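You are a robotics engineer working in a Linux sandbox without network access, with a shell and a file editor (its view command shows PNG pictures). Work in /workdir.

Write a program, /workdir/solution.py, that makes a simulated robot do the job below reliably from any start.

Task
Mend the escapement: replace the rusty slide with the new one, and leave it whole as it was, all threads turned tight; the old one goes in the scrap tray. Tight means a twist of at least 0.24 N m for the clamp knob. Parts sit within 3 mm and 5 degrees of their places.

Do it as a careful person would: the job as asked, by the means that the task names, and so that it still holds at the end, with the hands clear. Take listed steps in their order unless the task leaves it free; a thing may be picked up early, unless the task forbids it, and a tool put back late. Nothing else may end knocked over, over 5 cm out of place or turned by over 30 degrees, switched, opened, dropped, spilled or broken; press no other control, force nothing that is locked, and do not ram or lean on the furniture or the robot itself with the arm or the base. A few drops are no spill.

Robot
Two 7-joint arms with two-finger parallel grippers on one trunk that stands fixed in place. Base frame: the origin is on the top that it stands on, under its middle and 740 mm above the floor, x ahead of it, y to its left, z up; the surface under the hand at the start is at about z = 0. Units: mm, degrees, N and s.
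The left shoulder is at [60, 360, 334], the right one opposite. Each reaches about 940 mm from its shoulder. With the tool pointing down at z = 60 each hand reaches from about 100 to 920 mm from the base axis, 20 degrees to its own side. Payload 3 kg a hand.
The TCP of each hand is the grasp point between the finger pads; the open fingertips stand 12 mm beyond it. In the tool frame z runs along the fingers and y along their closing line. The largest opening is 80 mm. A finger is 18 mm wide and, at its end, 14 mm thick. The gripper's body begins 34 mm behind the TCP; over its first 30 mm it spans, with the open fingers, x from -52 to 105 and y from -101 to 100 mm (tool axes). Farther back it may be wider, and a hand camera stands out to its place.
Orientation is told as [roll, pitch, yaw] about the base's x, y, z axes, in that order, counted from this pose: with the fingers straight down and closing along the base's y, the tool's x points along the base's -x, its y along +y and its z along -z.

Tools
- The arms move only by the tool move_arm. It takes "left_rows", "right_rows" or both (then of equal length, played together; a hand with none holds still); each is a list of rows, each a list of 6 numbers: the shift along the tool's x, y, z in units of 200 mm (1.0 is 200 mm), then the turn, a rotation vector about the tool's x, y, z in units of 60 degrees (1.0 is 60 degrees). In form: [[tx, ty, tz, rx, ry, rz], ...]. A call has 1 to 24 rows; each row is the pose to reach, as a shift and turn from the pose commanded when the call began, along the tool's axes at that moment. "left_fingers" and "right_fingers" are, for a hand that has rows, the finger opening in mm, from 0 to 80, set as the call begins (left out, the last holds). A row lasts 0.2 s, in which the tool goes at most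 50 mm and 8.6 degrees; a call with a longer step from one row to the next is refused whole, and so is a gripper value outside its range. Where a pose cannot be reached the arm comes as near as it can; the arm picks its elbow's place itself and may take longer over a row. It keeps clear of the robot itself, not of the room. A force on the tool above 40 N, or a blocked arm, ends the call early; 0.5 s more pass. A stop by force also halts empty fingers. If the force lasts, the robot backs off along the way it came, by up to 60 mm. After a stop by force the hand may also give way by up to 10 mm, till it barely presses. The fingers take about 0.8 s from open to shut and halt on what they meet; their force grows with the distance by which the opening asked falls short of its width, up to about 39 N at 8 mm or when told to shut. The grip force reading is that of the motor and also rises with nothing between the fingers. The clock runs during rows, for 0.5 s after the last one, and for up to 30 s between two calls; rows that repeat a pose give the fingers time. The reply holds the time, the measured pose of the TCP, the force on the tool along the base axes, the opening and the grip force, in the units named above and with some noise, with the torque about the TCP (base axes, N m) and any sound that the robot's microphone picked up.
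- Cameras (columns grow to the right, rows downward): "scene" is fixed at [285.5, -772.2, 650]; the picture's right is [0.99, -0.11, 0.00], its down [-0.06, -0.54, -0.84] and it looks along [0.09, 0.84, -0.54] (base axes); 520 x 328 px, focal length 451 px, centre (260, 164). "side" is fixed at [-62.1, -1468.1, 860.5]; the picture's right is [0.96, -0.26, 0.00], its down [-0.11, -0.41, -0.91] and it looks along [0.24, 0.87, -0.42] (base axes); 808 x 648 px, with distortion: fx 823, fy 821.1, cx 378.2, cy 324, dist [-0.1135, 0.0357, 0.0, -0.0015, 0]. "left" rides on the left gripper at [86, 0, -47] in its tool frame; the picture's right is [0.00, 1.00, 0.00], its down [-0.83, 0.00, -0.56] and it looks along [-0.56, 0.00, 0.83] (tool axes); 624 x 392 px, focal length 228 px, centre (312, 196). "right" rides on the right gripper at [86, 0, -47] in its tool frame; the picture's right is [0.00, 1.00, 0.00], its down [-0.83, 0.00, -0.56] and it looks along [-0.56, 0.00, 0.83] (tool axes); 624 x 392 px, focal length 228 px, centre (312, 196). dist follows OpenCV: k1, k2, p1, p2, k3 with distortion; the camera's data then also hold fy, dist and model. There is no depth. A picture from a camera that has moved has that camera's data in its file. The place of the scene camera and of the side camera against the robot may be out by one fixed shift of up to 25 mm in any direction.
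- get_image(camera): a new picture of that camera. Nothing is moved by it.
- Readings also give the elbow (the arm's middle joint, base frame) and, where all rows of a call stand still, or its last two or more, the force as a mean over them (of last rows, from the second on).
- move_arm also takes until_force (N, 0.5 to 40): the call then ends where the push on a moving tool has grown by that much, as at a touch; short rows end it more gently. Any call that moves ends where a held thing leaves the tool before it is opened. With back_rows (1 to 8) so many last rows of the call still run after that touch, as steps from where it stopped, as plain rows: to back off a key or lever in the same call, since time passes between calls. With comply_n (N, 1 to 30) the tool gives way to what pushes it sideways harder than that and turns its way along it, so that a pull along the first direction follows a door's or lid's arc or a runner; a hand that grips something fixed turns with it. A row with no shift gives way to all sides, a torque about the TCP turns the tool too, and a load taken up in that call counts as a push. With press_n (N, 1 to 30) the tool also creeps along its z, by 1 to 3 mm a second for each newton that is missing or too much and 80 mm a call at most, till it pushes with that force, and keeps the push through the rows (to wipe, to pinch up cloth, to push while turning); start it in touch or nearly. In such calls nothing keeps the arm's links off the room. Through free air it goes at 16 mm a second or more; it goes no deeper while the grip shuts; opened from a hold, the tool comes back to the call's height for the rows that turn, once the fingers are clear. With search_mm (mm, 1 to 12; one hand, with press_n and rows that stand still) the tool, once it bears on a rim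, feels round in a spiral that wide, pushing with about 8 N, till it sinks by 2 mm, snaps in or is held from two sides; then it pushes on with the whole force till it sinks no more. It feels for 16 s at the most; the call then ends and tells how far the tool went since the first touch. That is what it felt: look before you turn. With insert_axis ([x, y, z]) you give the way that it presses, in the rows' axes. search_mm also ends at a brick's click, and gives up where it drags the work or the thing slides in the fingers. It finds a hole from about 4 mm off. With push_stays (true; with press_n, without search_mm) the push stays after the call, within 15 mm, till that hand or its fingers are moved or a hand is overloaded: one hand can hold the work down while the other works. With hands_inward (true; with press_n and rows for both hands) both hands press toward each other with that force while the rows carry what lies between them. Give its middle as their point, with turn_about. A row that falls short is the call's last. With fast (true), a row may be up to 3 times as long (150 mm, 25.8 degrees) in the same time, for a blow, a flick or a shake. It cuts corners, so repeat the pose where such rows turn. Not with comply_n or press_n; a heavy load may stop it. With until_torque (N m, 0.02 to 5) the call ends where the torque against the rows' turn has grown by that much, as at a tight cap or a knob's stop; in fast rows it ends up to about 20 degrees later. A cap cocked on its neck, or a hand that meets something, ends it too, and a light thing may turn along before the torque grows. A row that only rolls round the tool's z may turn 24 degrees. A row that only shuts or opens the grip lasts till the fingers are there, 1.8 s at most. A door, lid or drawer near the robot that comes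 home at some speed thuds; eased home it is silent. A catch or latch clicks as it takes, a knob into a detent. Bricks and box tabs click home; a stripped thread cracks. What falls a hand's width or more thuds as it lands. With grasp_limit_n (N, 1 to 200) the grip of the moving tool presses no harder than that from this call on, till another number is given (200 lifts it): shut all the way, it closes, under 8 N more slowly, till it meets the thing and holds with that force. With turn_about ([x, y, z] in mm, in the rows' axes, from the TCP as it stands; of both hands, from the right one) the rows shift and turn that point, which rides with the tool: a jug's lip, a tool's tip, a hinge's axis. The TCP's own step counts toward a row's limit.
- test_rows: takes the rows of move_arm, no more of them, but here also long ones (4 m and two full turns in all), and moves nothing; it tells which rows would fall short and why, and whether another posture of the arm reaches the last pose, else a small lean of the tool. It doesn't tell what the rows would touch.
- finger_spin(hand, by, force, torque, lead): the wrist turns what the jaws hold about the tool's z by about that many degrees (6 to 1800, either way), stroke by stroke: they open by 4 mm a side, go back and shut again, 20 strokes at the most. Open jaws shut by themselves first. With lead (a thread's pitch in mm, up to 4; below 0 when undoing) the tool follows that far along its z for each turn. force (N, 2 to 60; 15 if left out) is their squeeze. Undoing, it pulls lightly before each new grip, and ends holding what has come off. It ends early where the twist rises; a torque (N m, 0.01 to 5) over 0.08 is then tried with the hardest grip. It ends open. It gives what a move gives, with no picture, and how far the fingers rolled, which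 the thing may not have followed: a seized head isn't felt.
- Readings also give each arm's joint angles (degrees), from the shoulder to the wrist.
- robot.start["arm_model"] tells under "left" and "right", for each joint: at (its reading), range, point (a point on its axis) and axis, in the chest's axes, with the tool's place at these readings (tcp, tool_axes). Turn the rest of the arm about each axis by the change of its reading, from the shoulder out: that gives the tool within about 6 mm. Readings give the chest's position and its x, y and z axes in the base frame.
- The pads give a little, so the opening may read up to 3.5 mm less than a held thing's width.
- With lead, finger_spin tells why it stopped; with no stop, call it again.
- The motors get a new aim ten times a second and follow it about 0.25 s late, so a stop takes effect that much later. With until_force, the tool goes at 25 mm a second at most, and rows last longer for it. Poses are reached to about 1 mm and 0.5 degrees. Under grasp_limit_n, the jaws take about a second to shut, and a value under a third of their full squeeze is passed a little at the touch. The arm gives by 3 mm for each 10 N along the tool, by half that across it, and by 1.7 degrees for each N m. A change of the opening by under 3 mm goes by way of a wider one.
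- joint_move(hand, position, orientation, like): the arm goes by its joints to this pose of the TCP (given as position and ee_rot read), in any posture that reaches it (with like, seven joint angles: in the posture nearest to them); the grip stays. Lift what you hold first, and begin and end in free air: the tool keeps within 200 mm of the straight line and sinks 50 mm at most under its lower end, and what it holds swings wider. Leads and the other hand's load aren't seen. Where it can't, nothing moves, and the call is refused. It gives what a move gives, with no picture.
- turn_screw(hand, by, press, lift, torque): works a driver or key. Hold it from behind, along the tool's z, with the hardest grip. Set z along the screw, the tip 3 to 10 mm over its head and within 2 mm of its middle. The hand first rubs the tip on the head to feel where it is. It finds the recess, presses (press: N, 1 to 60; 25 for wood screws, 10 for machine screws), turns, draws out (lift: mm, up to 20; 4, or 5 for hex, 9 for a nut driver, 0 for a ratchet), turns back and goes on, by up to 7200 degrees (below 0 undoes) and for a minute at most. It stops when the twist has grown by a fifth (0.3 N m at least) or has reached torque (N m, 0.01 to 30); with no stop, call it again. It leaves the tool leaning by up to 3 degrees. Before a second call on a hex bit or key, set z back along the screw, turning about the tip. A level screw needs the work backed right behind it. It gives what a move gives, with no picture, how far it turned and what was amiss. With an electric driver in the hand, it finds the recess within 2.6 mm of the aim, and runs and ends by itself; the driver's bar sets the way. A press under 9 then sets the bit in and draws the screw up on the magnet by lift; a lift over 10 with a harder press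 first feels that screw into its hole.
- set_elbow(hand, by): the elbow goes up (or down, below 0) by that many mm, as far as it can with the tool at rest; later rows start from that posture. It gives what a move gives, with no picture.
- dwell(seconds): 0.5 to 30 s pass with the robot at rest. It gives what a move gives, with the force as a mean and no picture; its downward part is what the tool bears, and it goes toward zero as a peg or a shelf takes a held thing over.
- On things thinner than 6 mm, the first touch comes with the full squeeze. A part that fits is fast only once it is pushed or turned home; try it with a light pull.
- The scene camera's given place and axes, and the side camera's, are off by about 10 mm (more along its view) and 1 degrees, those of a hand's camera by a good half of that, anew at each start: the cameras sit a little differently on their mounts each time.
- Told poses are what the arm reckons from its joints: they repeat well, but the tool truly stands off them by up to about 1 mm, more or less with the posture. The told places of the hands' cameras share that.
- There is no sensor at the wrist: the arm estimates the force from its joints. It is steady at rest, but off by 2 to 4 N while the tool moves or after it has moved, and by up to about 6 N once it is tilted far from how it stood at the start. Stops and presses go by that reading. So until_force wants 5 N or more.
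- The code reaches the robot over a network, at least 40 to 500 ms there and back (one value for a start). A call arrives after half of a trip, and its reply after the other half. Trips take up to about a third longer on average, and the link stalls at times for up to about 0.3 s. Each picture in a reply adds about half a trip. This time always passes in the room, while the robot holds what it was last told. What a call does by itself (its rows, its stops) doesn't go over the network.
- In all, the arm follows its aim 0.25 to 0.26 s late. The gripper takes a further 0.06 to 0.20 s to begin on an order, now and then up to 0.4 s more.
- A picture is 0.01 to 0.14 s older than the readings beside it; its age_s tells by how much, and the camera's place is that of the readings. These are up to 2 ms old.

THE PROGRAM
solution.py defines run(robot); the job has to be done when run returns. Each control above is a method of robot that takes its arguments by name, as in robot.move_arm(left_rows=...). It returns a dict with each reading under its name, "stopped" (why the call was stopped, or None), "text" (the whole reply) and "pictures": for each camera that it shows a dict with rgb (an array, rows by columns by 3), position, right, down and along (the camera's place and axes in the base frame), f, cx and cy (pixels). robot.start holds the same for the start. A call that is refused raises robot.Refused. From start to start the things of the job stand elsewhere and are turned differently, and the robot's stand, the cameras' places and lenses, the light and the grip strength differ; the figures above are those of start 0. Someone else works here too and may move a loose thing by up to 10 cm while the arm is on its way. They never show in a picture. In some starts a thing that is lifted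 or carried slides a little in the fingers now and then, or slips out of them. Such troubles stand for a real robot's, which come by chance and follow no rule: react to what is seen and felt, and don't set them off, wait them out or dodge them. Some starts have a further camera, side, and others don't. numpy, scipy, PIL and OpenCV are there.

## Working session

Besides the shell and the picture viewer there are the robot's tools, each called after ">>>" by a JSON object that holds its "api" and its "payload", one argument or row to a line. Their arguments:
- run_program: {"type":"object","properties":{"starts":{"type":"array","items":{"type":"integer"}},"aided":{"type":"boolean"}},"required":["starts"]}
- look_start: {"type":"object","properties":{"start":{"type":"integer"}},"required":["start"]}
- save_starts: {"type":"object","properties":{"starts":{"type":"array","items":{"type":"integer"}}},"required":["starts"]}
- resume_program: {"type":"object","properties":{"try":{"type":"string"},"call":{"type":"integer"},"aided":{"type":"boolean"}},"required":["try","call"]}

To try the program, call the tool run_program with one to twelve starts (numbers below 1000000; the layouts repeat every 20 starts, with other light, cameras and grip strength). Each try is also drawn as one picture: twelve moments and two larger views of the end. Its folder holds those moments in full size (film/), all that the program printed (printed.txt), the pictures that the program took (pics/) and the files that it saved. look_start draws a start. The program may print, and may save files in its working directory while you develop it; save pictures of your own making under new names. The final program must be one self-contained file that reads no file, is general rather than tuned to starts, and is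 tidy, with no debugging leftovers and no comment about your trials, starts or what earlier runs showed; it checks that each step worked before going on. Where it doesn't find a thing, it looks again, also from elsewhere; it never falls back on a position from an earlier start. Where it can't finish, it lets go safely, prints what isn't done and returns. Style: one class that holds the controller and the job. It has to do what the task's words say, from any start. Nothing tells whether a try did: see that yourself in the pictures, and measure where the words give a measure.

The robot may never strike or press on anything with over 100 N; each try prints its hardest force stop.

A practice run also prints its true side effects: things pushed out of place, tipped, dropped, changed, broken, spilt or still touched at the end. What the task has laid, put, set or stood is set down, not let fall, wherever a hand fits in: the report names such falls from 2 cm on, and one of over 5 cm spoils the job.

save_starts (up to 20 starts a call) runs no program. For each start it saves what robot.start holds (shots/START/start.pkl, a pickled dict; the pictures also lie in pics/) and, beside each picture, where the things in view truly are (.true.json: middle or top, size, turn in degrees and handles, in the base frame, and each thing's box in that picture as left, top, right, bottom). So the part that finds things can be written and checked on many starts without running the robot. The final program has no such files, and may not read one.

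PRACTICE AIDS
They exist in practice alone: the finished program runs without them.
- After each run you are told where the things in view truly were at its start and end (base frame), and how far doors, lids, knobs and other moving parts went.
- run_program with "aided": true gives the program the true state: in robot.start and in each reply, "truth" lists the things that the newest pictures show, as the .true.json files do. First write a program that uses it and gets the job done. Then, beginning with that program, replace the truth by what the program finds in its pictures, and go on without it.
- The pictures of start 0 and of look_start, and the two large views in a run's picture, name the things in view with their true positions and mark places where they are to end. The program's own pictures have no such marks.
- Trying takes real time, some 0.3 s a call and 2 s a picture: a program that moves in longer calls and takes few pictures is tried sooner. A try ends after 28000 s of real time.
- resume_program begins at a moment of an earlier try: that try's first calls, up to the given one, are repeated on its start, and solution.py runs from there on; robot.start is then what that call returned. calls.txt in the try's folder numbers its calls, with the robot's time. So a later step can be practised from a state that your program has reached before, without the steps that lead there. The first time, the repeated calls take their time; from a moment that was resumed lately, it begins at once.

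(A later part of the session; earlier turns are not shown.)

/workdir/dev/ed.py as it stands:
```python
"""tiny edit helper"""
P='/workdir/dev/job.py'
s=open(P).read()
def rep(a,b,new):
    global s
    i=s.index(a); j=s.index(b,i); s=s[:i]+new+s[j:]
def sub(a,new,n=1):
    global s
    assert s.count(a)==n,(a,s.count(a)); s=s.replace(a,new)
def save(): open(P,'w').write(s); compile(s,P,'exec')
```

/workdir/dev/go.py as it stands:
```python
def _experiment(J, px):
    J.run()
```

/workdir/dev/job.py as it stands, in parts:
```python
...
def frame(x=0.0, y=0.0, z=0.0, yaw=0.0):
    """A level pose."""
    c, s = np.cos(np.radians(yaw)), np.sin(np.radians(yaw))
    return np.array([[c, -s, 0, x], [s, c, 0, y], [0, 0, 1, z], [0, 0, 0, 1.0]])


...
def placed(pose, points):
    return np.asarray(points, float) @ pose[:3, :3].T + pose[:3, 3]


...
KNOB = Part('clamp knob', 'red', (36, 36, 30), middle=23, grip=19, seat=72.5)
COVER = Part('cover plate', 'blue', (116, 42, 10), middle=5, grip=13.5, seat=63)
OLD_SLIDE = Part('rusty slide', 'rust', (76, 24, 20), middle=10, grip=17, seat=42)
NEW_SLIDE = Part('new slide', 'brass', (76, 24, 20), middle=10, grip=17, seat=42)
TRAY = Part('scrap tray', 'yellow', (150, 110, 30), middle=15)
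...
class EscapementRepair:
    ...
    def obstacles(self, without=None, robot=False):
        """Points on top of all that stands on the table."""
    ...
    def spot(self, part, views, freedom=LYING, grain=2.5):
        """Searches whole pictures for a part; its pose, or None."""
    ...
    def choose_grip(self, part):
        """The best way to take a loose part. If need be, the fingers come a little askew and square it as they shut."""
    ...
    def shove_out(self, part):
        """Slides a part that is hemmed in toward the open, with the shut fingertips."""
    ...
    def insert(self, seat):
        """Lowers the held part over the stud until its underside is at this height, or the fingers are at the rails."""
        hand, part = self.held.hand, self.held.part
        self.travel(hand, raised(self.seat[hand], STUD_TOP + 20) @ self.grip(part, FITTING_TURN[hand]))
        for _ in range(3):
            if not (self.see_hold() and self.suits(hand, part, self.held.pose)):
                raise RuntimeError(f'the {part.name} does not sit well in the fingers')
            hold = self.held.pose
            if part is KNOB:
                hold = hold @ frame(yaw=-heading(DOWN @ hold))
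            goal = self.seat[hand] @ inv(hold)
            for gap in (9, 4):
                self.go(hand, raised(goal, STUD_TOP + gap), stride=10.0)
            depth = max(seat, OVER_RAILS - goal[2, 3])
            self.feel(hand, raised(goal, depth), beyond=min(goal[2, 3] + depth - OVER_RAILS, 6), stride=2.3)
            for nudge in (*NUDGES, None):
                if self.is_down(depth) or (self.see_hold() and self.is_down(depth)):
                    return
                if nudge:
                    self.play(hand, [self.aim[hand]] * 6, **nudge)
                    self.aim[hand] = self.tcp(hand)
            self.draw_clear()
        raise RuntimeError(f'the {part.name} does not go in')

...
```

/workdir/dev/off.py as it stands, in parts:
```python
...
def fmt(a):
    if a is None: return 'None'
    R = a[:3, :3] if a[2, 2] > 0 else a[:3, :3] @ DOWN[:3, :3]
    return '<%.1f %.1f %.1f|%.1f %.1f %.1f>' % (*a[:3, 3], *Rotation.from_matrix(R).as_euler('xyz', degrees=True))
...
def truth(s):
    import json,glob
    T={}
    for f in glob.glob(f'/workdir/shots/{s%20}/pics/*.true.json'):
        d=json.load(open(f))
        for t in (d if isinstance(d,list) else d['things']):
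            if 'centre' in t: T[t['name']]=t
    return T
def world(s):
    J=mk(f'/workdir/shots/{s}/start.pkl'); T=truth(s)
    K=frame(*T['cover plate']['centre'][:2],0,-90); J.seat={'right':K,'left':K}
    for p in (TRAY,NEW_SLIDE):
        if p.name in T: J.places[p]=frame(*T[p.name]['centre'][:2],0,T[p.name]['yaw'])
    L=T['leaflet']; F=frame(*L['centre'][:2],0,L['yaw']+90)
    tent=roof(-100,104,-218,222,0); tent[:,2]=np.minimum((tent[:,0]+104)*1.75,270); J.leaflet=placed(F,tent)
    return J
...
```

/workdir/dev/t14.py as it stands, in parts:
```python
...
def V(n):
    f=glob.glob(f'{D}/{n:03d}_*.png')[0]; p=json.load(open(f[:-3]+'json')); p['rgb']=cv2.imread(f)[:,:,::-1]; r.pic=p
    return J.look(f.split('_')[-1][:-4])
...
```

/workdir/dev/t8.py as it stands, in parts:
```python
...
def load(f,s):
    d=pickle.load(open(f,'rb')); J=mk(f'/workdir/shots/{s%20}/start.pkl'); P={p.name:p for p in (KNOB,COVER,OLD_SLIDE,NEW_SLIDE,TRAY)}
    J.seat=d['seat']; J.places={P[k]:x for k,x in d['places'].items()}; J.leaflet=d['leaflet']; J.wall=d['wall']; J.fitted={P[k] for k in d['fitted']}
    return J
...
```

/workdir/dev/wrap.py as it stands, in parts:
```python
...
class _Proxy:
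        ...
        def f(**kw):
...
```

>>> {"api": "run_program", "payload": {
  "starts": [220,221,222,223,224,225,226,227,228,229,230,231],
  "aided": true
}}

```text
start 220: the program ran to its end; ended at 553 s after 330 calls; force stops 0; side effects: none; picture: runs/052_start220/film.png
truly, at the start (base frame, mm): new slide middle [241.0, -173.0, 10.0], turned 3.0 degrees; cover plate middle [240.0, -20.0, 68.0], turned -90.0 degrees; clamp knob middle [240.0, -20.0, 87.0], turned -90.0 degrees; scrap tray top [210.0, 260.0, 4.0], turned -90.0 degrees; leaflet middle [447.0, 195.0, 133.0], turned -74.0 degrees; scrap tray middle [210.0, 260.0, 15.0], turned -90.0 degrees
truly, at the end (base frame, mm): new slide middle [240.0, -19.0, 52.0], turned -90.0 degrees; cover plate middle [240.0, -20.0, 68.0], turned -90.0 degrees; clamp knob middle [240.0, -20.0, 87.0], turned -2.0 degrees; rusty slide middle [210.0, 261.0, 14.0], turned -30.0 degrees; scrap tray top [210.0, 260.0, 4.0], turned -90.0 degrees; leaflet middle [447.0, 195.0, 133.0], turned -74.0 degrees; scrap tray middle [210.0, 260.0, 15.0], turned -90.0 degrees
The escapement is mended.
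t 553.3 calls 330

start 221: the program ran to its end; ended at 600 s after 321 calls; force stops 0; side effects: none; picture: runs/052_start221/film.png
truly, at the start (base frame, mm): new slide middle [280.0, -323.0, 10.0], turned 171.0 degrees; cover plate middle [290.0, -120.0, 68.0], turned -90.0 degrees; clamp knob middle [290.0, -120.0, 87.0], turned -90.0 degrees; rusty slide middle [290.0, -120.0, 52.0], turned -90.0 degrees; scrap tray top [260.0, 160.0, 4.0], turned -90.0 degrees; leaflet middle [542.0, 139.0, 133.0], turned -100.0 degrees
truly, at the end (base frame, mm): cover plate middle [290.0, -119.0, 68.0], turned -89.0 degrees; clamp knob middle [290.0, -120.0, 87.0], turned 0.0 degrees; rusty slide middle [260.0, 160.0, 14.0], turned -30.0 degrees; scrap tray top [260.0, 160.0, 4.0], turned -90.0 degrees; scrap tray middle [260.0, 160.0, 15.0], turned -90.0 degrees; leaflet middle [542.0, 139.0, 133.0], turned -100.0 degrees
The escapement is mended.
t 599.8 calls 321

start 222: the program ran to its end; ended at 620 s after 345 calls; force stops 0; side effects: none; picture: runs/052_start222/film.png
truly, at the start (base frame, mm): new slide middle [475.0, -187.0, 10.0], turned 31.0 degrees; cover plate middle [340.0, -70.0, 68.0], turned -90.0 degrees; clamp knob middle [340.0, -70.0, 87.0], turned -90.0 degrees; scrap tray top [310.0, 210.0, 4.0], turned -90.0 degrees; leaflet middle [528.0, 249.0, 133.0], turned -90.0 degrees; scrap tray middle [310.0, 210.0, 15.0], turned -90.0 degrees
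truly, at the end (base frame, mm): new slide middle [340.0, -69.0, 52.0], turned -90.0 degrees; cover plate middle [341.0, -69.0, 68.0], turned -90.0 degrees; clamp knob middle [340.0, -70.0, 87.0], turned -55.0 degrees; rusty slide middle [309.0, 211.0, 14.0], turned -30.0 degrees; scrap tray top [310.0, 210.0, 4.0], turned -90.0 degrees; scrap tray middle [310.0, 210.0, 15.0], turned -90.0 degrees; leaflet middle [528.0, 249.0, 133.0], turned -90.0 degrees
307 the right hand did not arrive (stopped in row 10 (right hand): the held thing left the tool; the commanded pose is now the measured one)
The escapement is mended.
t 620.1 calls 345

start 223: the program ran to its end; ended at 754 s after 416 calls; force stops 0; side effects: none; picture: runs/052_start223/film.png
truly, at the start (base frame, mm): new slide middle [229.0, -144.0, 10.0], turned -158.0 degrees; cover plate middle [340.0, -20.0, 68.0], turned -90.0 degrees; clamp knob middle [340.0, -20.0, 87.0], turned -90.0 degrees; scrap tray top [310.0, 260.0, 4.0], turned -90.0 degrees; leaflet middle [563.0, 333.0, 133.0], turned -87.0 degrees; scrap tray middle [310.0, 260.0, 15.0], turned -90.0 degrees
truly, at the end (base frame, mm): new slide middle [340.0, -20.0, 52.0], turned -90.0 degrees; cover plate middle [340.0, -20.0, 68.0], turned -90.0 degrees; clamp knob middle [340.0, -20.0, 87.0], turned 4.0 degrees; rusty slide middle [310.0, 260.0, 14.0], turned -151.0 degrees; scrap tray top [310.0, 260.0, 4.0], turned -90.0 degrees; scrap tray middle [310.0, 260.0, 15.0], turned -90.0 degrees
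317 the left hand did not arrive (stopped in row 11 (left hand): the held thing left the tool; the commanded pose is now the measured one)
The escapement is mended.
t 754.0 calls 416

start 224: the program ran to its end; ended at 577 s after 350 calls; force stops 0; side effects: none; picture: runs/052_start224/film.png
truly, at the start (base frame, mm): new slide middle [264.0, -176.0, 10.0], turned 158.0 degrees; cover plate middle [240.0, -20.0, 68.0], turned -90.0 degrees; clamp knob middle [240.0, -20.0, 87.0], turned -90.0 degrees; rusty slide middle [240.0, -20.0, 52.0], turned -90.0 degrees; scrap tray top [210.0, 260.0, 4.0], turned -90.0 degrees; leaflet middle [453.0, 176.0, 133.0], turned -98.0 degrees; scrap tray middle [210.0, 260.0, 15.0], turned -90.0 degrees
truly, at the end (base frame, mm): new slide middle [240.0, -21.0, 52.0], turned -90.0 degrees; cover plate middle [240.0, -20.0, 68.0], turned -90.0 degrees; clamp knob middle [240.0, -20.0, 87.0], turned -61.0 degrees; rusty slide middle [210.0, 260.0, 14.0], turned -30.0 degrees; scrap tray top [210.0, 260.0, 4.0], turned -90.0 degrees; leaflet middle [453.0, 176.0, 133.0], turned -98.0 degrees; scrap tray middle [210.0, 260.0, 15.0], turned -90.0 degrees
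The escapement is mended.
t 577.2 calls 350

start 225: the program ran to its end; ended at 543 s after 341 calls; force stops 0; side effects: none; picture: runs/052_start225/film.png
truly, at the start (base frame, mm): new slide middle [299.0, -251.0, 10.0], turned -170.0 degrees; cover plate middle [340.0, -120.0, 68.0], turned -90.0 degrees; clamp knob middle [340.0, -120.0, 87.0], turned -90.0 degrees; scrap tray top [310.0, 160.0, 4.0], turned -90.0 degrees; leaflet middle [575.0, 288.0, 133.0], turned -84.0 degrees; scrap tray middle [310.0, 160.0, 15.0], turned -90.0 degrees
truly, at the end (base frame, mm): new slide middle [340.0, -120.0, 52.0], turned -90.0 degrees; cover plate middle [340.0, -121.0, 68.0], turned -90.0 degrees; clamp knob middle [340.0, -120.0, 87.0], turned -1.0 degrees; scrap tray top [310.0, 160.0, 4.0], turned -90.0 degrees; scrap tray middle [310.0, 160.0, 15.0], turned -90.0 degrees
The escapement is mended.
t 543.3 calls 341

start 226: the program ran to its end; ended at 544 s after 318 calls; force stops 0; side effects: none; picture: runs/052_start226/film.png
truly, at the start (base frame, mm): new slide middle [456.0, -118.0, 10.0], turned -114.0 degrees; cover plate middle [290.0, -70.0, 68.0], turned -90.0 degrees; clamp knob middle [290.0, -70.0, 87.0], turned -90.0 degrees; scrap tray top [260.0, 210.0, 4.0], turned -90.0 degrees; leaflet middle [536.0, 185.0, 133.0], turned -84.0 degrees; scrap tray middle [260.0, 210.0, 15.0], turned -90.0 degrees
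truly, at the end (base frame, mm): new slide middle [290.0, -70.0, 52.0], turned -90.0 degrees; cover plate middle [290.0, -69.0, 68.0], turned -90.0 degrees; clamp knob middle [290.0, -70.0, 87.0], turned 1.0 degrees; rusty slide middle [260.0, 210.0, 14.0], turned -150.0 degrees; scrap tray top [260.0, 210.0, 4.0], turned -90.0 degrees; scrap tray middle [260.0, 210.0, 15.0], turned -90.0 degrees; leaflet middle [536.0, 185.0, 133.0], turned -84.0 degrees
The escapement is mended.
t 544.0 calls 318

start 227: the program ran to its end; ended at 614 s after 320 calls; force stops 0; side effects: none; picture: runs/052_start227/film.png
truly, at the start (base frame, mm): new slide middle [266.0, -273.0, 10.0], turned -148.0 degrees; cover plate middle [290.0, -120.0, 68.0], turned -90.0 degrees; clamp knob middle [290.0, -120.0, 87.0], turned -90.0 degrees; scrap tray top [260.0, 160.0, 4.0], turned -90.0 degrees; leaflet middle [561.0, 135.0, 133.0], turned -102.0 degrees
truly, at the end (base frame, mm): new slide middle [290.0, -120.0, 52.0], turned -90.0 degrees; cover plate middle [290.0, -120.0, 68.0], turned -90.0 degrees; clamp knob middle [290.0, -120.0, 87.0], turned -2.0 degrees; rusty slide middle [261.0, 158.0, 14.0], turned -150.0 degrees; scrap tray top [260.0, 160.0, 4.0], turned -90.0 degrees; scrap tray middle [260.0, 160.0, 15.0], turned -90.0 degrees; leaflet middle [561.0, 135.0, 133.0], turned -102.0 degrees
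The escapement is mended.
t 613.4 calls 320

start 228: the program ran to its end; ended at 566 s after 321 calls; force stops 0; side effects: none; picture: runs/052_start228/film.png
truly, at the start (base frame, mm): new slide middle [433.0, -275.0, 10.0], turned 39.0 degrees; cover plate middle [340.0, -120.0, 68.0], turned -90.0 degrees; clamp knob middle [340.0, -120.0, 87.0], turned -90.0 degrees; rusty slide middle [340.0, -120.0, 52.0], turned -90.0 degrees; scrap tray top [310.0, 160.0, 4.0], turned -90.0 degrees; leaflet middle [591.0, 163.0, 133.0], turned -94.0 degrees; scrap tray middle [310.0, 160.0, 15.0], turned -90.0 degrees
truly, at the end (base frame, mm): new slide middle [340.0, -120.0, 52.0], turned -90.0 degrees; cover plate middle [340.0, -120.0, 68.0], turned -90.0 degrees; clamp knob middle [340.0, -120.0, 87.0], turned -3.0 degrees; rusty slide middle [310.0, 160.0, 14.0], turned -150.0 degrees; scrap tray top [310.0, 160.0, 4.0], turned -90.0 degrees; scrap tray middle [310.0, 160.0, 15.0], turned -90.0 degrees; leaflet middle [591.0, 163.0, 133.0], turned -94.0 degrees
The escapement is mended.
t 565.5 calls 321

start 229: the program ran to its end; ended at 700 s after 405 calls; force stops 0; side effects: none; picture: runs/052_start229/film.png
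truly, at the start (base frame, mm): new slide middle [478.0, 17.0, 10.0], turned 80.0 degrees; cover plate middle [290.0, 30.0, 68.0], turned -90.0 degrees; clamp knob middle [290.0, 30.0, 87.0], turned -90.0 degrees; scrap tray top [260.0, 310.0, 4.0], turned -90.0 degrees; leaflet middle [546.0, 322.0, 133.0], turned -73.0 degrees; scrap tray middle [260.0, 310.0, 15.0], turned -90.0 degrees
truly, at the end (base frame, mm): new slide middle [290.0, 30.0, 52.0], turned -90.0 degrees; cover plate middle [290.0, 29.0, 68.0], turned -91.0 degrees; clamp knob middle [290.0, 30.0, 87.0], turned -117.0 degrees; rusty slide middle [260.0, 310.0, 14.0], turned -30.0 degrees; scrap tray top [260.0, 310.0, 4.0], turned -90.0 degrees; scrap tray middle [260.0, 310.0, 15.0], turned -90.0 degrees; leaflet middle [546.0, 322.0, 133.0], turned -73.0 degrees
220 the right hand did not arrive (stopped in row 11 (right hand): the held thing left the tool; the commanded pose is now the measured one)
275 the cover plate was hemmed in
409 the cover plate was hemmed in
493 the clamp knob is not where it was
The escapement is mended.
t 699.6 calls 405

start 230: the program ran to its end; ended at 616 s after 340 calls; force stops 0; side effects: none; picture: runs/052_start230/film.png
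truly, at the start (base frame, mm): new slide middle [196.0, -137.0, 10.0], turned 143.0 degrees; cover plate middle [240.0, 30.0, 68.0], turned -90.0 degrees; clamp knob middle [240.0, 30.0, 87.0], turned -90.0 degrees; rusty slide middle [240.0, 30.0, 52.0], turned -90.0 degrees; scrap tray top [210.0, 310.0, 4.0], turned -90.0 degrees; leaflet middle [484.0, 296.0, 133.0], turned -95.0 degrees; scrap tray middle [210.0, 310.0, 15.0], turned -90.0 degrees
truly, at the end (base frame, mm): new slide middle [240.0, 30.0, 52.0], turned -90.0 degrees; cover plate middle [240.0, 31.0, 68.0], turned -90.0 degrees; clamp knob middle [240.0, 30.0, 87.0], turned -61.0 degrees; rusty slide middle [210.0, 301.0, 14.0], turned -30.0 degrees; scrap tray top [210.0, 310.0, 4.0], turned -90.0 degrees; scrap tray middle [210.0, 310.0, 15.0], turned -90.0 degrees; leaflet middle [484.0, 296.0, 133.0], turned -95.0 degrees
314 the new slide has moved
The escapement is mended.
t 616.0 calls 340

start 231: the program ran to its end; ended at 640 s after 371 calls; force stops 0; side effects: none; picture: runs/052_start231/film.png
truly, at the start (base frame, mm): new slide middle [478.0, -127.0, 10.0], turned 116.0 degrees; cover plate middle [340.0, -120.0, 68.0], turned -90.0 degrees; clamp knob middle [340.0, -120.0, 87.0], turned -90.0 degrees; rusty slide middle [340.0, -120.0, 52.0], turned -90.0 degrees; scrap tray top [310.0, 160.0, 4.0], turned -90.0 degrees; leaflet middle [597.0, 230.0, 133.0], turned -80.0 degrees; scrap tray middle [310.0, 160.0, 15.0], turned -90.0 degrees
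truly, at the end (base frame, mm): new slide middle [340.0, -120.0, 52.0], turned -90.0 degrees; cover plate middle [340.0, -120.0, 68.0], turned -90.0 degrees; clamp knob middle [340.0, -120.0, 87.0], turned 161.0 degrees; rusty slide middle [310.0, 160.0, 14.0], turned 0.0 degrees; scrap tray top [310.0, 160.0, 4.0], turned -90.0 degrees; scrap tray middle [310.0, 160.0, 15.0], turned -90.0 degrees
274 the right hand did not arrive (stopped in row 15 (right hand): the held thing left the tool; the commanded pose is now the measured one)
415 the clamp knob is not where it was
The escapement is mended.
t 640.1 calls 371
```

```bash
cd /workdir; grep -H "press_n" runs/052*/log.txt | sed 's/  */ /g; s/runs.052_start//; s/.log.txt//; s/stopped in row//; s/; the commanded.*//; s/ j \[[^]]*\]//' | cut -c1-200; echo; dev/S 052 229; echo; dev/S 052 231 250
```

```text
223: 581 #310 L 6 {'press_n': 8} [341.3, -17.4, 104.8] [-0.2, 3.2, -89.8] F [-1.5, -1.1, 6.5] Tz 0.13 op 35.0 45.2 
223: 586 #312 L 6 {'press_n': 6, 'search_mm': 4} [339.9, -19.4, 98.7] [0.0, 3.0, -90.0] F [0.8, -1.9, 1.9] Tz 0.08 op 35.0 45.0 STOP  6 (left hand): it sank and bears again, or is held from two sides
224: 388 #222 L 6 {'press_n': 8} [240.2, -21.3, 99.4] [-0.3, 4.6, -90.4] F [2.4, -5.7, 1.9] Tz 0.22 op 35.0 39.7 
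226: 386 #214 L 6 {'press_n': 8} [289.8, -68.2, 99.7] [0.0, 2.3, -90.1] F [-0.6, 1.7, 8.7] Tz 0.04 op 35.0 37.6 
229: 464 #259 L 6 {'press_n': 8} [290.7, 31.4, 81.3] [-0.4, 0.8, -89.9] F [0.3, 1.7, -0.8] Tz 0.11 op 41.9 32.7 
229: 482 #261 L 6 {'press_n': 6, 'search_mm': 4} [291.0, 31.0, 75.3] [-0.1, 0.8, -92.0] F [-6.9, 7.7, 7.2] Tz 0.78 op 41.9 32.8 ['the left tool went since the first touch: [0.4, -0.6, -0.7]']
230: 390 #206 R 6 {'press_n': 8} [238.9, 32.2, 76.0] [0.1, -0.1, 89.9] F [-1.9, -1.9, 4.3] Tz 0.15 op 41.8 40.0 
230: 431 #228 L 6 {'press_n': 8} [241.1, 30.8, 105.4] [0.0, 3.2, -89.9] F [-3.2, -0.9, 7.8] Tz 0.02 op 35.1 40.2 
230: 435 #230 L 6 {'press_n': 6, 'search_mm': 4} [240.0, 29.2, 99.3] [0.1, 2.9, -90.0] F [-0.7, -2.1, 0.3] Tz 0.06 op 35.1 39.8 STOP  6 (left hand): it sank and bears again, or is held from two sides
231: 391 #224 R 6 {'press_n': 8} [339.8, -119.4, 75.8] [0.4, 0.1, 90.2] F [-2.1, -0.5, 4.7] Tz -0.04 op 41.7 40.6 

 58 > unscrew_knob 
 184 < carry_over <420.0 -120.0 0.0|0.0 0.0 0.1>
 184 < hold True <1.2 -0.5 -18.7|-0.2 -2.7 5.6>
 191 > lift_off cover plate 
 220 #137 R 17 [316.1,-102,94.9] [0.1,-0.3,61.8] F [0.9,1.9,-3.9] Tz -0.01 op 0.0 25.4 j [51,1,-6,163,1,16,-18] STOP r 11 (right hand): the held thing left the tool
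 220 !! raised in travel ('the right hand did not arrive (r 11 (right hand): the held thing left the tool
 243 < LOCATED cover plate <345.3 -69.2 8.5|-21.5 0.4 -122.9> TRUE [[346,-70,12.0],-123,19]
 275 !! raised in pick_up ('the cover plate was hemmed in')
 302 < LOCATED cover plate <369.6 -68.5 0.0|0.0 0.0 -129.8> TRUE [[368,-69,5.0],-130,0]
 302 > lift_off rusty slide 
 333 < carry_over <260.2 310.1 4.0|0.0 0.0 150.0>
 333 < hold True <1.3 0.1 -21.4|0.5 0.2 -179.9>
 352 < choose_grip {merit=38.82 hand=left goal=<482.2 17.2 17.0|0.0 0.0 58.9 v> hold=<0.0 0.0 -17.0|0.0 0.0 -0.0> width=24
 368 > insert 42 
 375 < hold True <0.8 -0.2 -16.5|0.0 -0.8 -0.2>
 409 !! raised in pick_up ('the cover plate was hemmed in')
 435 < LOCATED cover plate <285.3 -232.6 0.0|0.0 0.0 -119.3> TRUE [[283,-233,5.0],-119,0]
 435 < choose_grip {merit=47.51 hand=left goal=<285.3 -232.6 13.5|0.0 0.0 -119.3 v> hold=<0.0 0.0 -13.5|0.0 0.0 0.0> width=42
 453 > insert 63 
 458 < hold True <0.9 -0.1 -13.2|0.5 -0.8 0.2>
 462 < hold True <0.9 -0.0 -13.2|0.5 -0.8 0.2>
 464 < hold True <0.8 -0.0 -13.2|0.4 -0.9 0.2>
 482 #261 L 6 {'press_n': 6,'search_mm': 4} [291,31,75.3] [-0.1,0.8,-92.0] F [-6.9,7.7,7.2] Tz 0.78 op 41.9 32.8 j [27,11,25,154,-17,17,-24] ['the left tool went since the first touch: [0.4,
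 485 < choose_grip {merit=50.03 hand=left goal=<419.5 -119.6 19.0|0.0 0.0 -116.6 v> hold=<-0.0 0.0 -19.0|0.0 0.0 120.0> width=36
 493 !! raised in look_again ('the clamp knob is not where it was')
 518 < LOCATED clamp knob <360.6 -117.2 0.0|0.0 0.0 63.6> TRUE [[359,-118,15.0],124,0]
 518 < choose_grip {merit=42.97 hand=left goal=<360.6 -117.2 19.0|0.0 0.0 123.6 v> hold=<0.0 0.0 -19.0|0.0 0.0 -60.0> width=36
 543 > insert 80.00 
 549 < hold True <3.5 -0.3 -20.0|1.6 -0.7 -60.1>
 557 > finish 

 251 < carry_over <510.0 -270.0 0.0|0.0 0.0 89.9>
 251 < hold True <-1.0 0.4 -6.5|-0.2 0.5 179.9>
 258 > lift_off rusty slide 
 274 #155 R 21 [318.5,73.4,104.4] [0.3,0.3,131.4] F [0.7,-0.5,0.9] Tz -0.01 op 0.0 30.3 j [54,16,5,136,-3,28,-70] STOP r 15 (right hand): the held thing left the tool
 274 !! raised in travel ('the right hand did not arrive (r 15 (right hand): the held thing left the tool
 301 < LOCATED rusty slide <235.9 -74.4 0.0|0.0 0.0 24.3> TRUE [[236,-74,10.0],24,0]
 301 < choose_grip {merit=42.28 hand=right goal=<235.9 -74.4 17.0|0.0 0.0 4.3 v> hold=<0.0 0.0 -17.0|0.0 0.0 0.0> width=24
 322 < carry_over <309.8 158.5 4.0|0.0 0.0 -0.3>
 322 < hold True <-0.5 0.6 -18.8|-0.2 0.5 -0.1>
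 330 < choose_grip {merit=38.06 hand=right goal=<480.5 -129.4 19.0|-10.0 0.0 -62.9 v> hold=<0.0 0.0 -19.0|0.0 0.0 -180.0> width=24
 345 > insert 42 
 352 < hold True <0.4 0.7 -17.5|-0.5 0.2 179.8>
 364 < choose_grip {merit=49.49 hand=right goal=<509.9 -268.8 13.5|0.0 0.0 89.4 v> hold=<0.0 0.0 -13.5|0.0 0.0 180.0> width=42
 379 > insert 63 
 383 < hold True <-0.6 0.4 -12.1|0.6 0.3 179.9>
 388 < hold True <-0.6 0.4 -12.0|0.5 0.5 179.9>
 405 < choose_grip {merit=44.51 hand=left goal=<359.5 -301.9 19.0|0.0 0.0 1.7 v> hold=<-0.0 0.0 -19.0|0.0 0.0 0.0> width=36
 415 !! raised in look_again ('the clamp knob is not where it was')
 442 < LOCATED clamp knob <382.9 -242.8 0.0|0.0 0.0 60.4> TRUE [[384,-243,15.0],120,0]
 442 < choose_grip {merit=33.95 hand=left goal=<382.9 -242.8 19.0|0.0 0.0 120.4 v> hold=<-0.0 0.0 -19.0|0.0 0.0 -60.0> width=36
 470 > insert 80.00 
 477 < hold True <0.1 0.1 -18.9|1.3 -1.3 -57.9>
 485 > finish 
```

```bash
cd /workdir/dev; python3 - <<'E'
from ed import *
sub("[self.aim[hand]] * 6, **nudge)","[self.aim[hand]] * 12, **nudge)")
save()
E
sed -n 296,316p ../runs/045_start210/calls.txt | tr '\n' ';'; echo
cat > t18.py <<'E'
from t14 import *
import base64
from off import fmt
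vs=[V(n) for n in (313,311,315)]
places={p.name:J.spot(p,vs) for p in (KNOB,COVER,NEW_SLIDE,TRAY)}
print({k:fmt(x) for k,x in places.items()})
st=pickle.load(open('/workdir/shots/10/start.pkl','rb'))
M=pickle.load(open('/workdir/runs/046_start210/v%03d.pkl'%sorted(int(f[-7:-4]) for f in glob.glob('/workdir/runs/046_start210/v*.pkl'))[-1],'rb'))
d=dict(seat=J.seat,places=places,errs=J.camera_error,mounts=M['mounts'],hand='right',err=None,mount=None,leaflet=J.leaflet,fitted=[],wall=J.wall,missing={OLD_SLIDE.name:frame(380,100,100)},scrapped=False,start={'arm_model':st['arm_model']},n=310)
open('/workdir/solution.py','w').write(open('/workdir/dev/job.py').read()+open('/workdir/dev/wrap.py').read()+f"\nimport base64\n_STATE=_pk.loads(base64.b64decode({base64.b64encode(pickle.dumps(d))!r}))\n"+open('go.py').read())
E
python3 t18.py
```

```text
296 443.2 s get_image;297 447.0 s move_arm;298 449.3 s joint_move;299 452.2 s joint_move;300 455.7 s move_arm;301 455.8 s get_image;302 458.1 s move_arm;303 458.2 s get_image;304 460.5 s move_arm;305 460.6 s get_image;306 462.2 s test_rows;307 467.6 s move_arm;308 469.3 s move_arm;309 469.4 s get_image;310 469.6 s test_rows;311 472.9 s move_arm;312 473.0 s get_image;313 473.2 s test_rows;314 475.4 s move_arm;315 475.6 s get_image;316 479.1 s move_arm;
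right 0.8146209564716769
left 0.8121033730794474
[[358.  95.   7.]
 [599. 516. 270.]]
{'clamp knob': '<393.2 -60.7 0.0|0.0 0.0 180.0>', 'cover plate': '<361.3 -181.2 0.0|0.0 0.0 89.8>', 'new slide': '<196.7 -138.2 0.0|0.0 0.0 142.1>', 'scrap tray': '<209.1 309.7 0.0|0.0 0.0 90.1>'}
```

>>> {"api": "resume_program", "payload": {
  "try": "045_start210",
  "call": 310,
  "aided": true
}}

```text
start 210: the program ran to its end; ended at 1420 s after 394 calls; force stops 1, the hardest at 40 N; side effects: none; picture: runs/053_start210/film.png
truly, at the start (base frame, mm): new slide middle [196.0, -137.0, 10.0], turned 143.0 degrees; cover plate middle [240.0, 30.0, 68.0], turned -90.0 degrees; clamp knob middle [240.0, 30.0, 87.0], turned -90.0 degrees; scrap tray top [210.0, 310.0, 4.0], turned -90.0 degrees; leaflet middle [484.0, 296.0, 133.0], turned -95.0 degrees; scrap tray middle [210.0, 310.0, 15.0], turned -90.0 degrees
truly, at the end (base frame, mm): new slide middle [196.0, -137.0, 10.0], turned 143.0 degrees; cover plate middle [359.0, -180.0, 5.0], turned -90.0 degrees; clamp knob middle [392.0, -60.0, 15.0], turned -61.0 degrees; rusty slide middle [369.0, 5.0, 10.0], turned 88.0 degrees; scrap tray top [210.0, 310.0, 4.0], turned -90.0 degrees; leaflet middle [499.0, 299.0, 133.0], turned -92.0 degrees
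498 no hand can get at the rusty slide
545 no hand can get at the rusty slide
592 no hand can get at the rusty slide
640 no hand can get at the rusty slide
688 no hand can get at the rusty slide
733 no hand can get at the rusty slide
780 no hand can get at the rusty slide
828 no hand can get at the rusty slide
875 no hand can get at the rusty slide
922 no hand can get at the rusty slide
969 no hand can get at the rusty slide
1011 no hand can get at the rusty slide
1054 no hand can get at the rusty slide
1096 no hand can get at the rusty slide
1141 no hand can get at the rusty slide
1186 no hand can get at the rusty slide
1227 no hand can get at the rusty slide
1272 no hand can get at the rusty slide
1352 the rusty slide was hemmed in
1418 the rusty slide was hemmed in
Not done: scrap the rusty slide, fit the new slide, fit the cover plate, fit the clamp knob, tighten the clamp knob.
t 1420.4 calls 704
```

```bash
cd /workdir; grep -e "< leaflet" -e LOCATED -e "< best_in_reach {merit.*shift" -e "passed its" runs/053_start210/log.txt | sed 's/  */ /g' | cut -c1-220; W=230 dev/L 053 210 1300 1420 | grep -v -e test -e "> travel" -e "> spot" -e "< spot" | head -70
```

```text
 482 < leaflet [[385.0, 81.0, 7.0], [602.0, 515.0, 270.0]]
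 498 < LOCATED rusty slide <369.8 177.4 0.0|0.0 0.0 88.5> TRUE [[368.0, 178.0, 10.0], 88.0, 180]
 528 < leaflet [[384.0, 92.0, 7.0], [602.0, 525.0, 270.0]]
 545 < LOCATED rusty slide <379.1 178.5 13.9|-85.8 -0.1 88.6> TRUE [[368.0, 178.0, 10.0], 88.0, 180]
 575 < leaflet [[384.0, 81.0, 7.0], [601.0, 514.0, 270.0]]
 592 < LOCATED rusty slide <379.6 178.4 14.6|-90.0 0.0 -91.2 v> TRUE [[368.0, 178.0, 10.0], 88.0, 180]
 624 < leaflet [[386.0, 80.0, 7.0], [601.0, 515.0, 270.0]]
 640 < LOCATED rusty slide <371.0 177.3 0.0|0.0 0.0 88.7> TRUE [[368.0, 178.0, 10.0], 88.0, 180]
 672 < leaflet [[384.0, 81.0, 7.0], [601.0, 514.0, 270.0]]
 688 < LOCATED rusty slide <379.6 178.5 14.3|-90.0 -0.0 88.7> TRUE [[368.0, 178.0, 10.0], 88.0, 180]
 717 < leaflet [[384.0, 81.0, 7.0], [601.0, 515.0, 270.0]]
 733 < LOCATED rusty slide <379.6 178.5 13.9|-90.0 0.0 -91.2 v> TRUE [[368.0, 178.0, 10.0], 88.0, 180]
 763 < leaflet [[382.0, 82.0, 7.0], [602.0, 514.0, 270.0]]
 780 < LOCATED rusty slide <379.7 178.6 14.4|-90.0 0.0 -91.4 v> TRUE [[368.0, 178.0, 10.0], 88.0, 180]
 810 < leaflet [[385.0, 81.0, 7.0], [602.0, 514.0, 270.0]]
 828 < LOCATED rusty slide <379.2 178.4 13.8|-85.8 -0.4 88.7> TRUE [[368.0, 178.0, 10.0], 88.0, 180]
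 857 < leaflet [[384.0, 80.0, 7.0], [600.0, 515.0, 270.0]]
 875 < LOCATED rusty slide <379.1 178.5 14.1|-85.9 -0.2 88.6> TRUE [[368.0, 178.0, 10.0], 88.0, 180]
 905 < leaflet [[384.0, 81.0, 7.0], [601.0, 514.0, 270.0]]
 922 < LOCATED rusty slide <379.5 178.4 14.1|-90.0 0.0 88.9> TRUE [[368.0, 178.0, 10.0], 88.0, 180]
 952 < leaflet [[385.0, 81.0, 7.0], [601.0, 515.0, 270.0]]
 969 < LOCATED rusty slide <379.7 178.3 14.3|-90.0 -0.0 88.7> TRUE [[368.0, 178.0, 10.0], 88.0, 180]
 994 < leaflet [[383.0, 81.0, 7.0], [600.0, 514.0, 270.0]]
 1011 < LOCATED rusty slide <379.6 178.4 14.3|-90.0 0.0 88.9> TRUE [[368.0, 178.0, 10.0], 88.0, 180]
 1038 < leaflet [[385.0, 80.0, 7.0], [600.0, 515.0, 270.0]]
 1054 < LOCATED rusty slide <379.5 178.5 14.7|-90.0 0.0 -91.4 v> TRUE [[368.0, 178.0, 10.0], 88.0, 180]
 1080 < leaflet [[385.0, 82.0, 7.0], [601.0, 515.0, 270.0]]
 1096 < LOCATED rusty slide <379.5 178.4 14.6|-90.0 0.0 88.7> TRUE [[368.0, 178.0, 10.0], 88.0, 180]
 1125 < leaflet [[384.0, 81.0, 7.0], [600.0, 515.0, 270.0]]
 1141 < LOCATED rusty slide <379.5 178.4 14.4|-90.0 0.0 -91.3 v> TRUE [[368.0, 178.0, 10.0], 88.0, 180]
 1170 < leaflet [[383.0, 81.0, 7.0], [602.0, 514.0, 270.0]]
 1186 < LOCATED rusty slide <370.9 177.5 0.0|0.0 0.0 88.7> TRUE [[368.0, 178.0, 10.0], 88.0, 180]
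 1210 < leaflet [[383.0, 81.0, 7.0], [602.0, 514.0, 270.0]]
 1227 < LOCATED rusty slide <379.6 178.4 14.5|-90.0 0.0 -91.4 v> TRUE [[368.0, 178.0, 10.0], 88.0, 180]
 1256 < leaflet [[383.0, 81.0, 7.0], [602.0, 514.0, 270.0]]
 1272 < LOCATED rusty slide <379.2 178.4 13.9|-86.0 -0.2 88.7> TRUE [[368.0, 178.0, 10.0], 88.0, 180]
 1302 < leaflet [[386.0, 81.0, 7.0], [603.0, 514.0, 270.0]]
 1319 < LOCATED rusty slide <379.8 178.4 14.5|-90.0 0.0 -91.4 v> TRUE [[368.0, 178.0, 10.0], 88.0, 180]
 1336 < best_in_reach {merit=56.68 hand=left goal=<369.8 178.7 38.5|0.0 0.0 0.0 v> shift=[-0.0, -180.0] press=2}
 1349 #676 L 24 {'until_force': 20} [369.7, 176.6, 32.4] [0.0, -0.1, 0.1] F [1.1, -1.1, -0.5] Tz -0.16 op 0.0 0.0 j [27, 16, 2, 161, -7, 4, 36] STOP stopped in row 3 (left hand): the force on the tool passed its limit at
 1360 < leaflet [[384.0, 80.0, 7.0], [609.0, 509.0, 270.0]]
 1375 < LOCATED rusty slide <378.0 177.7 11.0|-90.0 0.0 -91.9 v> TRUE [[369.0, 178.0, 10.0], 88.0, 180]
 1395 < best_in_reach {merit=56.30 hand=right goal=<368.0 178.0 35.0|0.0 0.0 0.0 v> shift=[-0.0, -180.0] press=2}
 1300 #654 R 8 {f: 80.0} [420.3,-69.9,380.6] [0.1,19.9,0.0] F [-0.8,0.2,0.5] Tz 0.03 op 79.6 0.1 j [20,-7,14,117,12,86,30] 
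 1302 #656 R 8 {f: 80.0} [419.9,19.9,379.6] [0.1,19.9,0.0] F [-1.2,0.5,-0.9] Tz 0.08 op 79.6 0.0 j [24,3,18,106,12,86,40] 
 1302 < overview [view655,view653,view657]
 1302 > map_leaflet [view655,view653,view657] 
 1302 > textured_points [view655,view653,view657] 
 1302 < textured_points arr(26733,3)
 1302 < leaflet [[386,81,7.0],[603,514,270.0]]
 1302 > refresh_places [view655,view653,view657] 
 1302 > close_views right [368.2,180.1,8.3] 
 1302 > best_in_reach 5 
 1302 > swing right 60.29 
 1306 #658 R 2 [395.9,-5.5,380.1] [0.2,19.8,0.0] F [-0.3,2.5,-2.1] Tz 0.22 op 79.6 0.1 j [23,-3,18,113,14,85,38] 
 1308 #659 R 0 {'hand': 'right','position': [278.08014384257785,22.153177222956685,450.0],'orientation': [0,0,60.288256801389224],'like': [60.288256801389224,0,0,120,0,70,0.0]} [277.4,22.1,449.9] [0.1,0,60.3] F [-0.1,1.8,-0.5] Tz 
 1308 < best_in_reach {merit=-73.50 hand=right goal=<368.2 180.1 143.3|0.0 20.0 180.0 v>}
 1313 #661 R 21 {f: 80.0} [369,180.5,143.8] [0.2,20,-179.9] F [-0.9,3.3,-1.8] Tz 0.03 op 79.6 0.1 j [63,25,-1,117,-33,34,-91] 
 1313 > best_in_reach 6 
 1313 < best_in_reach {merit=-46.50 hand=right goal=<289.8 190.5 143.3|0.0 20.0 -135.0 v>}
 1316 #664 R 11 {f: 80.0} [290.6,190.6,142.8] [-0.1,20,-135.2] F [0.4,2.8,-1.0] Tz 0.08 op 79.6 0.1 j [54,21,11,128,-38,16,-125] 
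 1316 > best_in_reach 12 
 1316 < best_in_reach {merit=-37.51 hand=right goal=<289.8 77.9 143.3|0.0 20.0 -135.0 v>}
 1319 #667 R 8 {f: 80.0} [290.4,77.4,143.4] [-0.1,20,-135.2] F [-0.5,1.2,0.2] Tz 0.24 op 79.6 0.1 j [49,8,8,147,-44,7,-125] 
 1319 < close_views [view662,view665,view668]
 1319 < LOCATED rusty slide <379.8 178.4 14.5|-90.0 0.0 -91.4 v> TRUE [[368,178,10.0],88,180]
 1319 > scrap_old_slide 
 1319 > pick_up rusty slide 
 1319 > choose_grip rusty slide 
 1319 > best_in_reach 0 
 1319 > shove_out rusty slide 
 1319 > best_in_reach 12 
 1319 > swing right -22.00 
 1330 #669 R 14 [289.4,77.4,370.0] [0.2,20.1,-135.0] F [0.1,1.2,-1.5] Tz -0.11 op 79.6 0.1 j [55,-20,8,140,-6,41,-158] 
 1334 #670 R 0 {'hand': 'right','position': [467.9608960093865,-524.8269011030013,450.0],'orientation': [0,0,-22.0],'like': [-22,0,0,120,0,70,0.0]} [467.4,-525,450.5] [0.2,-0.2,-22.0] F [-0.1,3.2,-1.0] Tz 0.09 op 79.6 0.1 j [-21,-
 1334 > swing left -30.34 
 1336 #671 L 0 {'hand': 'left','position': [439.74304827062065,137.74965176599372,450.0],'orientation': [0,0,-30.338948629801067],'like': [30.338948629801067,0,0,120,0,70,0.0]} [439.2,136.8,450.1] [0.2,-0.1,-30.4] F [0.5,-0.3,0.0]
 1336 < best_in_reach {merit=56.68 hand=left goal=<369.8 178.7 38.5|0.0 0.0 0.0 v> shift=[-0,-180.0] press=2}
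 1341 #673 L 15 {f: 0.0} [369.6,179,123.6] [-0.3,0.3,0.2] F [0.5,-1.1,0.5] Tz -0.09 op 0.0 28.0 j [23,-6,7,164,3,22,28] 
 1346 #674 L 24 {'until_force': 6} [369.3,178.2,41.2] [0.1,0,0.1] F [0,-2.1,0.8] Tz 0.02 op 0.0 27.7 j [26,13,2,161,-7,6,35] 
 1348 #675 L 6 {'until_force': 6} [369.1,178.4,32.7] [0.1,0,0.1] F [0.2,-2,0.3] Tz -0.03 op 0.0 28.2 j [27,15,2,161,-7,4,36] 
 1349 #676 L 24 {'until_force': 20} [369.7,176.6,32.4] [0,-0.1,0.1] F [1.1,-1.1,-0.5] Tz -0.16 op 0.0 0.0 j [27,16,2,161,-7,4,36] STOP r 3 (left hand): the force on the tool passed its limit at 40 N (the readings are from after th
 1352 #677 L 8 [369,177.4,149.8] [0,-0.1,0.1] F [0.5,-2.4,0.2] Tz -0.11 op 0.0 0.0 j [24,-11,7,164,3,27,29] 
 1352 !! raised in pick_up RuntimeError('the rusty slide was hemmed in')
 1352 > recover 
 1352 > locate rusty slide 
 1352 > overview left 340 100 
 1355 #678 L 13 {f: 80.0} [340.4,9.8,379.8] [0,20.1,0.0] F [0.6,-1.5,-1.5] Tz -0.31 op 80.0 0.0 j [32,-11,13,122,16,84,40] 
 1357 #680 L 8 {f: 80.0} [340.1,100.5,379.7] [0,20.1,0.0] F [-0.1,-3.2,-0.2] Tz -0.22 op 80.0 0.0 j [28,-21,8,132,14,86,32] 
 1360 #682 L 8 {f: 80.0} [339.6,190.7,379.9] [0,20.1,0.0] F [0.9,-2.7,-0.7] Tz -0.24 op 80.0 0.1 j [26,-30,0,139,9,89,24] 
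 1360 < overview [view681,view679,view683]
 1360 > map_leaflet [view681,view679,view683] 
 1360 > textured_points [view681,view679,view683] 
 1360 < textured_points arr(36970,3)
 1360 < leaflet [[384,80,7.0],[609,509,270.0]]
 1360 > refresh_places [view681,view679,view683] 
 1360 > close_views left [370.3,176.6,15.0] 
 1360 > best_in_reach 2 
 1360 < best_in_reach {merit=-82.55 hand=left goal=<389.4 130.7 150.0|0.0 20.0 -135.0 v>}
 1369 #685 L 24 {f: 80.0} [389.8,131.1,149.5] [-0.2,20.4,-134.7] F [0.8,0.1,-0.2] Tz 0.08 op 80.0 0.0 j [36,-4,3,155,-39,33,-62] 
 1370 #686 L 1 {f: 80.0} [389.8,131,149.9] [-0.1,20.3,-134.7] F [0.4,0,-0.2] Tz 0.12 op 80.0 0.0 j [36,-4,3,155,-39,33,-62] 
 1370 > best_in_reach 6 
 1370 < best_in_reach {merit=-46.47 hand=left goal=<337.8 167.9 150.0|0.0 20.0 -90.0 v>}
 1373 #689 L 11 {f: 80.0} [337.7,168,150.2] [0.1,19.9,-90.1] F [0.9,-0.5,-0.2] Tz 0.05 op 80.0 0.1 j [36,-9,4,158,-21,45,-34] 
 1373 > best_in_reach 7 
 1373 < best_in_reach {merit=-37.51 hand=left goal=<337.8 55.3 150.0|0.0 20.0 -90.0 v>}
 1375 #692 L 8 {f: 80.0} [338.1,55,149.9] [0.1,19.9,-90.1] F [1.6,-0.2,-0.6] Tz -0.01 op 80.0 0.0 j [41,4,11,143,-17,51,-26] 
 1375 < close_views [view687,view690,view693]
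 1375 < LOCATED rusty slide <378.0 177.7 11.0|-90.0 0.0 -91.9 v> TRUE [[369,178,10.0],88,180]
 1375 > scrap_old_slide 
 1375 > pick_up rusty slide 
 1375 > choose_grip rusty slide 
 1375 > best_in_reach 0 
```

View /workdir/runs/053_start210/film.png

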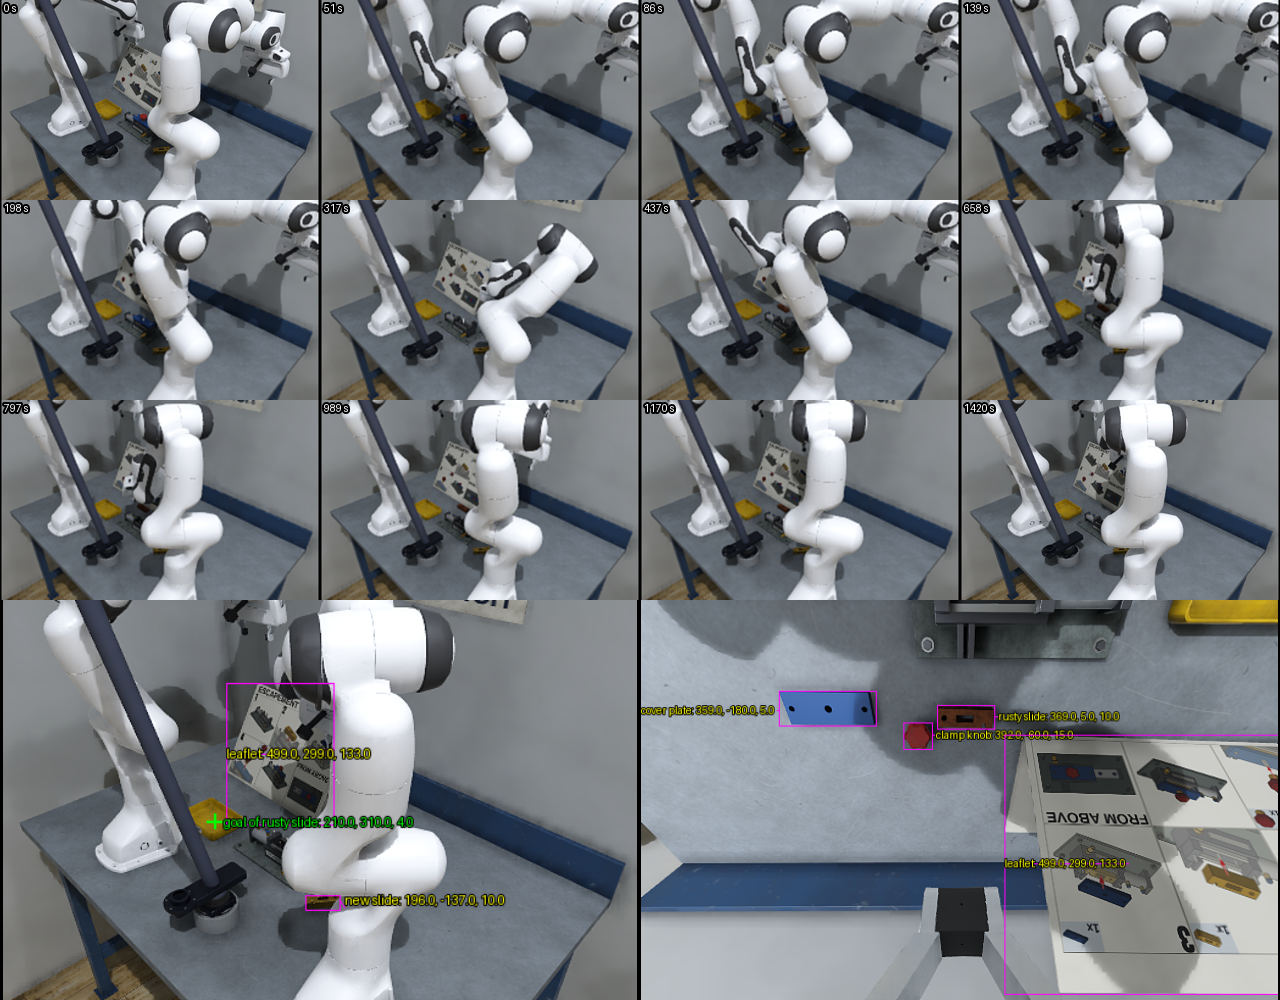

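```bash
cd /workdir/dev; cat > t19.py <<'E'
# dead zones along the leaflet's foot: is there a grip or a shove?
import sys,time,collections
from off import *
class Found(Exception): pass
def case(J,part,pose):
    J.places[part]=pose; J.missing={}
    J.best_in_reach=lambda o:max(o,key=lambda x:x.merit,default=None)
    if J.choose_grip(part) is not None: del J.places[part]; return 'g',None
    def bir(o):
        if o: raise Found(max(o,key=lambda x:x.merit))
    J.best_in_reach=bir
    try: J.shove_out(part)
    except Found as e: o=e.args[0]; return ('d' if o.press else 'p'),o
    except RuntimeError: return 'X',None
if __name__=='__main__':
  tot=collections.Counter()
  for s in map(int,sys.argv[1:]):
    J=world(s); J.wall=J.seat['right'][0,3]+445; J.fitted=set(); J.places.pop(NEW_SLIDE,None)
    L=truth(s)['leaflet']; F=frame(*L['centre'][:2],0,L['yaw']+90)@frame(-100)
    t=time.time(); out=[]
    for along in (-170,-90,-10):
        row=''
        for gap,yaw in ((0,90),(10,90),(25,90),(0,45),(0,0)):
            ext=38*abs(np.cos(np.radians(yaw)))+12*abs(np.sin(np.radians(yaw)))
            pose=F@frame(-gap-ext,along,0,yaw)
            ob=J.obstacles(); loc=placed(inv(pose),ob[len(J.leaflet):])
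            if ((abs(loc[:,0])<38)&(abs(loc[:,1])<12)).any(): row+='.'; continue
            k,o=case(J,OLD_SLIDE,pose); row+=k; tot[k]+=1
        out.append(row)
    print(s,out,round(time.time()-t),flush=True)
  print(tot)
E
(timeout 560 python3 t19.py 0 4 10 1 > /tmp/a.txt &  timeout 560 python3 t19.py 6 7 9 16 > /tmp/b.txt; wait); cat /tmp/a.txt /tmp/b.txt
```

```text
0 ['Xdddg', 'XXddg', 'XXd..'] 116
4 ['X....', 'XX...', 'XXddg'] 84
10 ['XXdX.', 'XXgdg', 'XXgdg'] 74
1 ['XXX..', 'ggggg', 'ggggg'] 25
Counter({'X': 20, 'g': 17, 'd': 11})
6 ['gXddg', 'ggddg', 'gggdg'] 64
7 ['XXddg', 'ddgdg', 'gggdg'] 82
9 ['ggggg', 'ggggg', 'gggdg'] 8
16 ['Xdddg', 'ggggg', 'ggggg'] 40
Counter({'g': 41, 'd': 15, 'X': 4})
```

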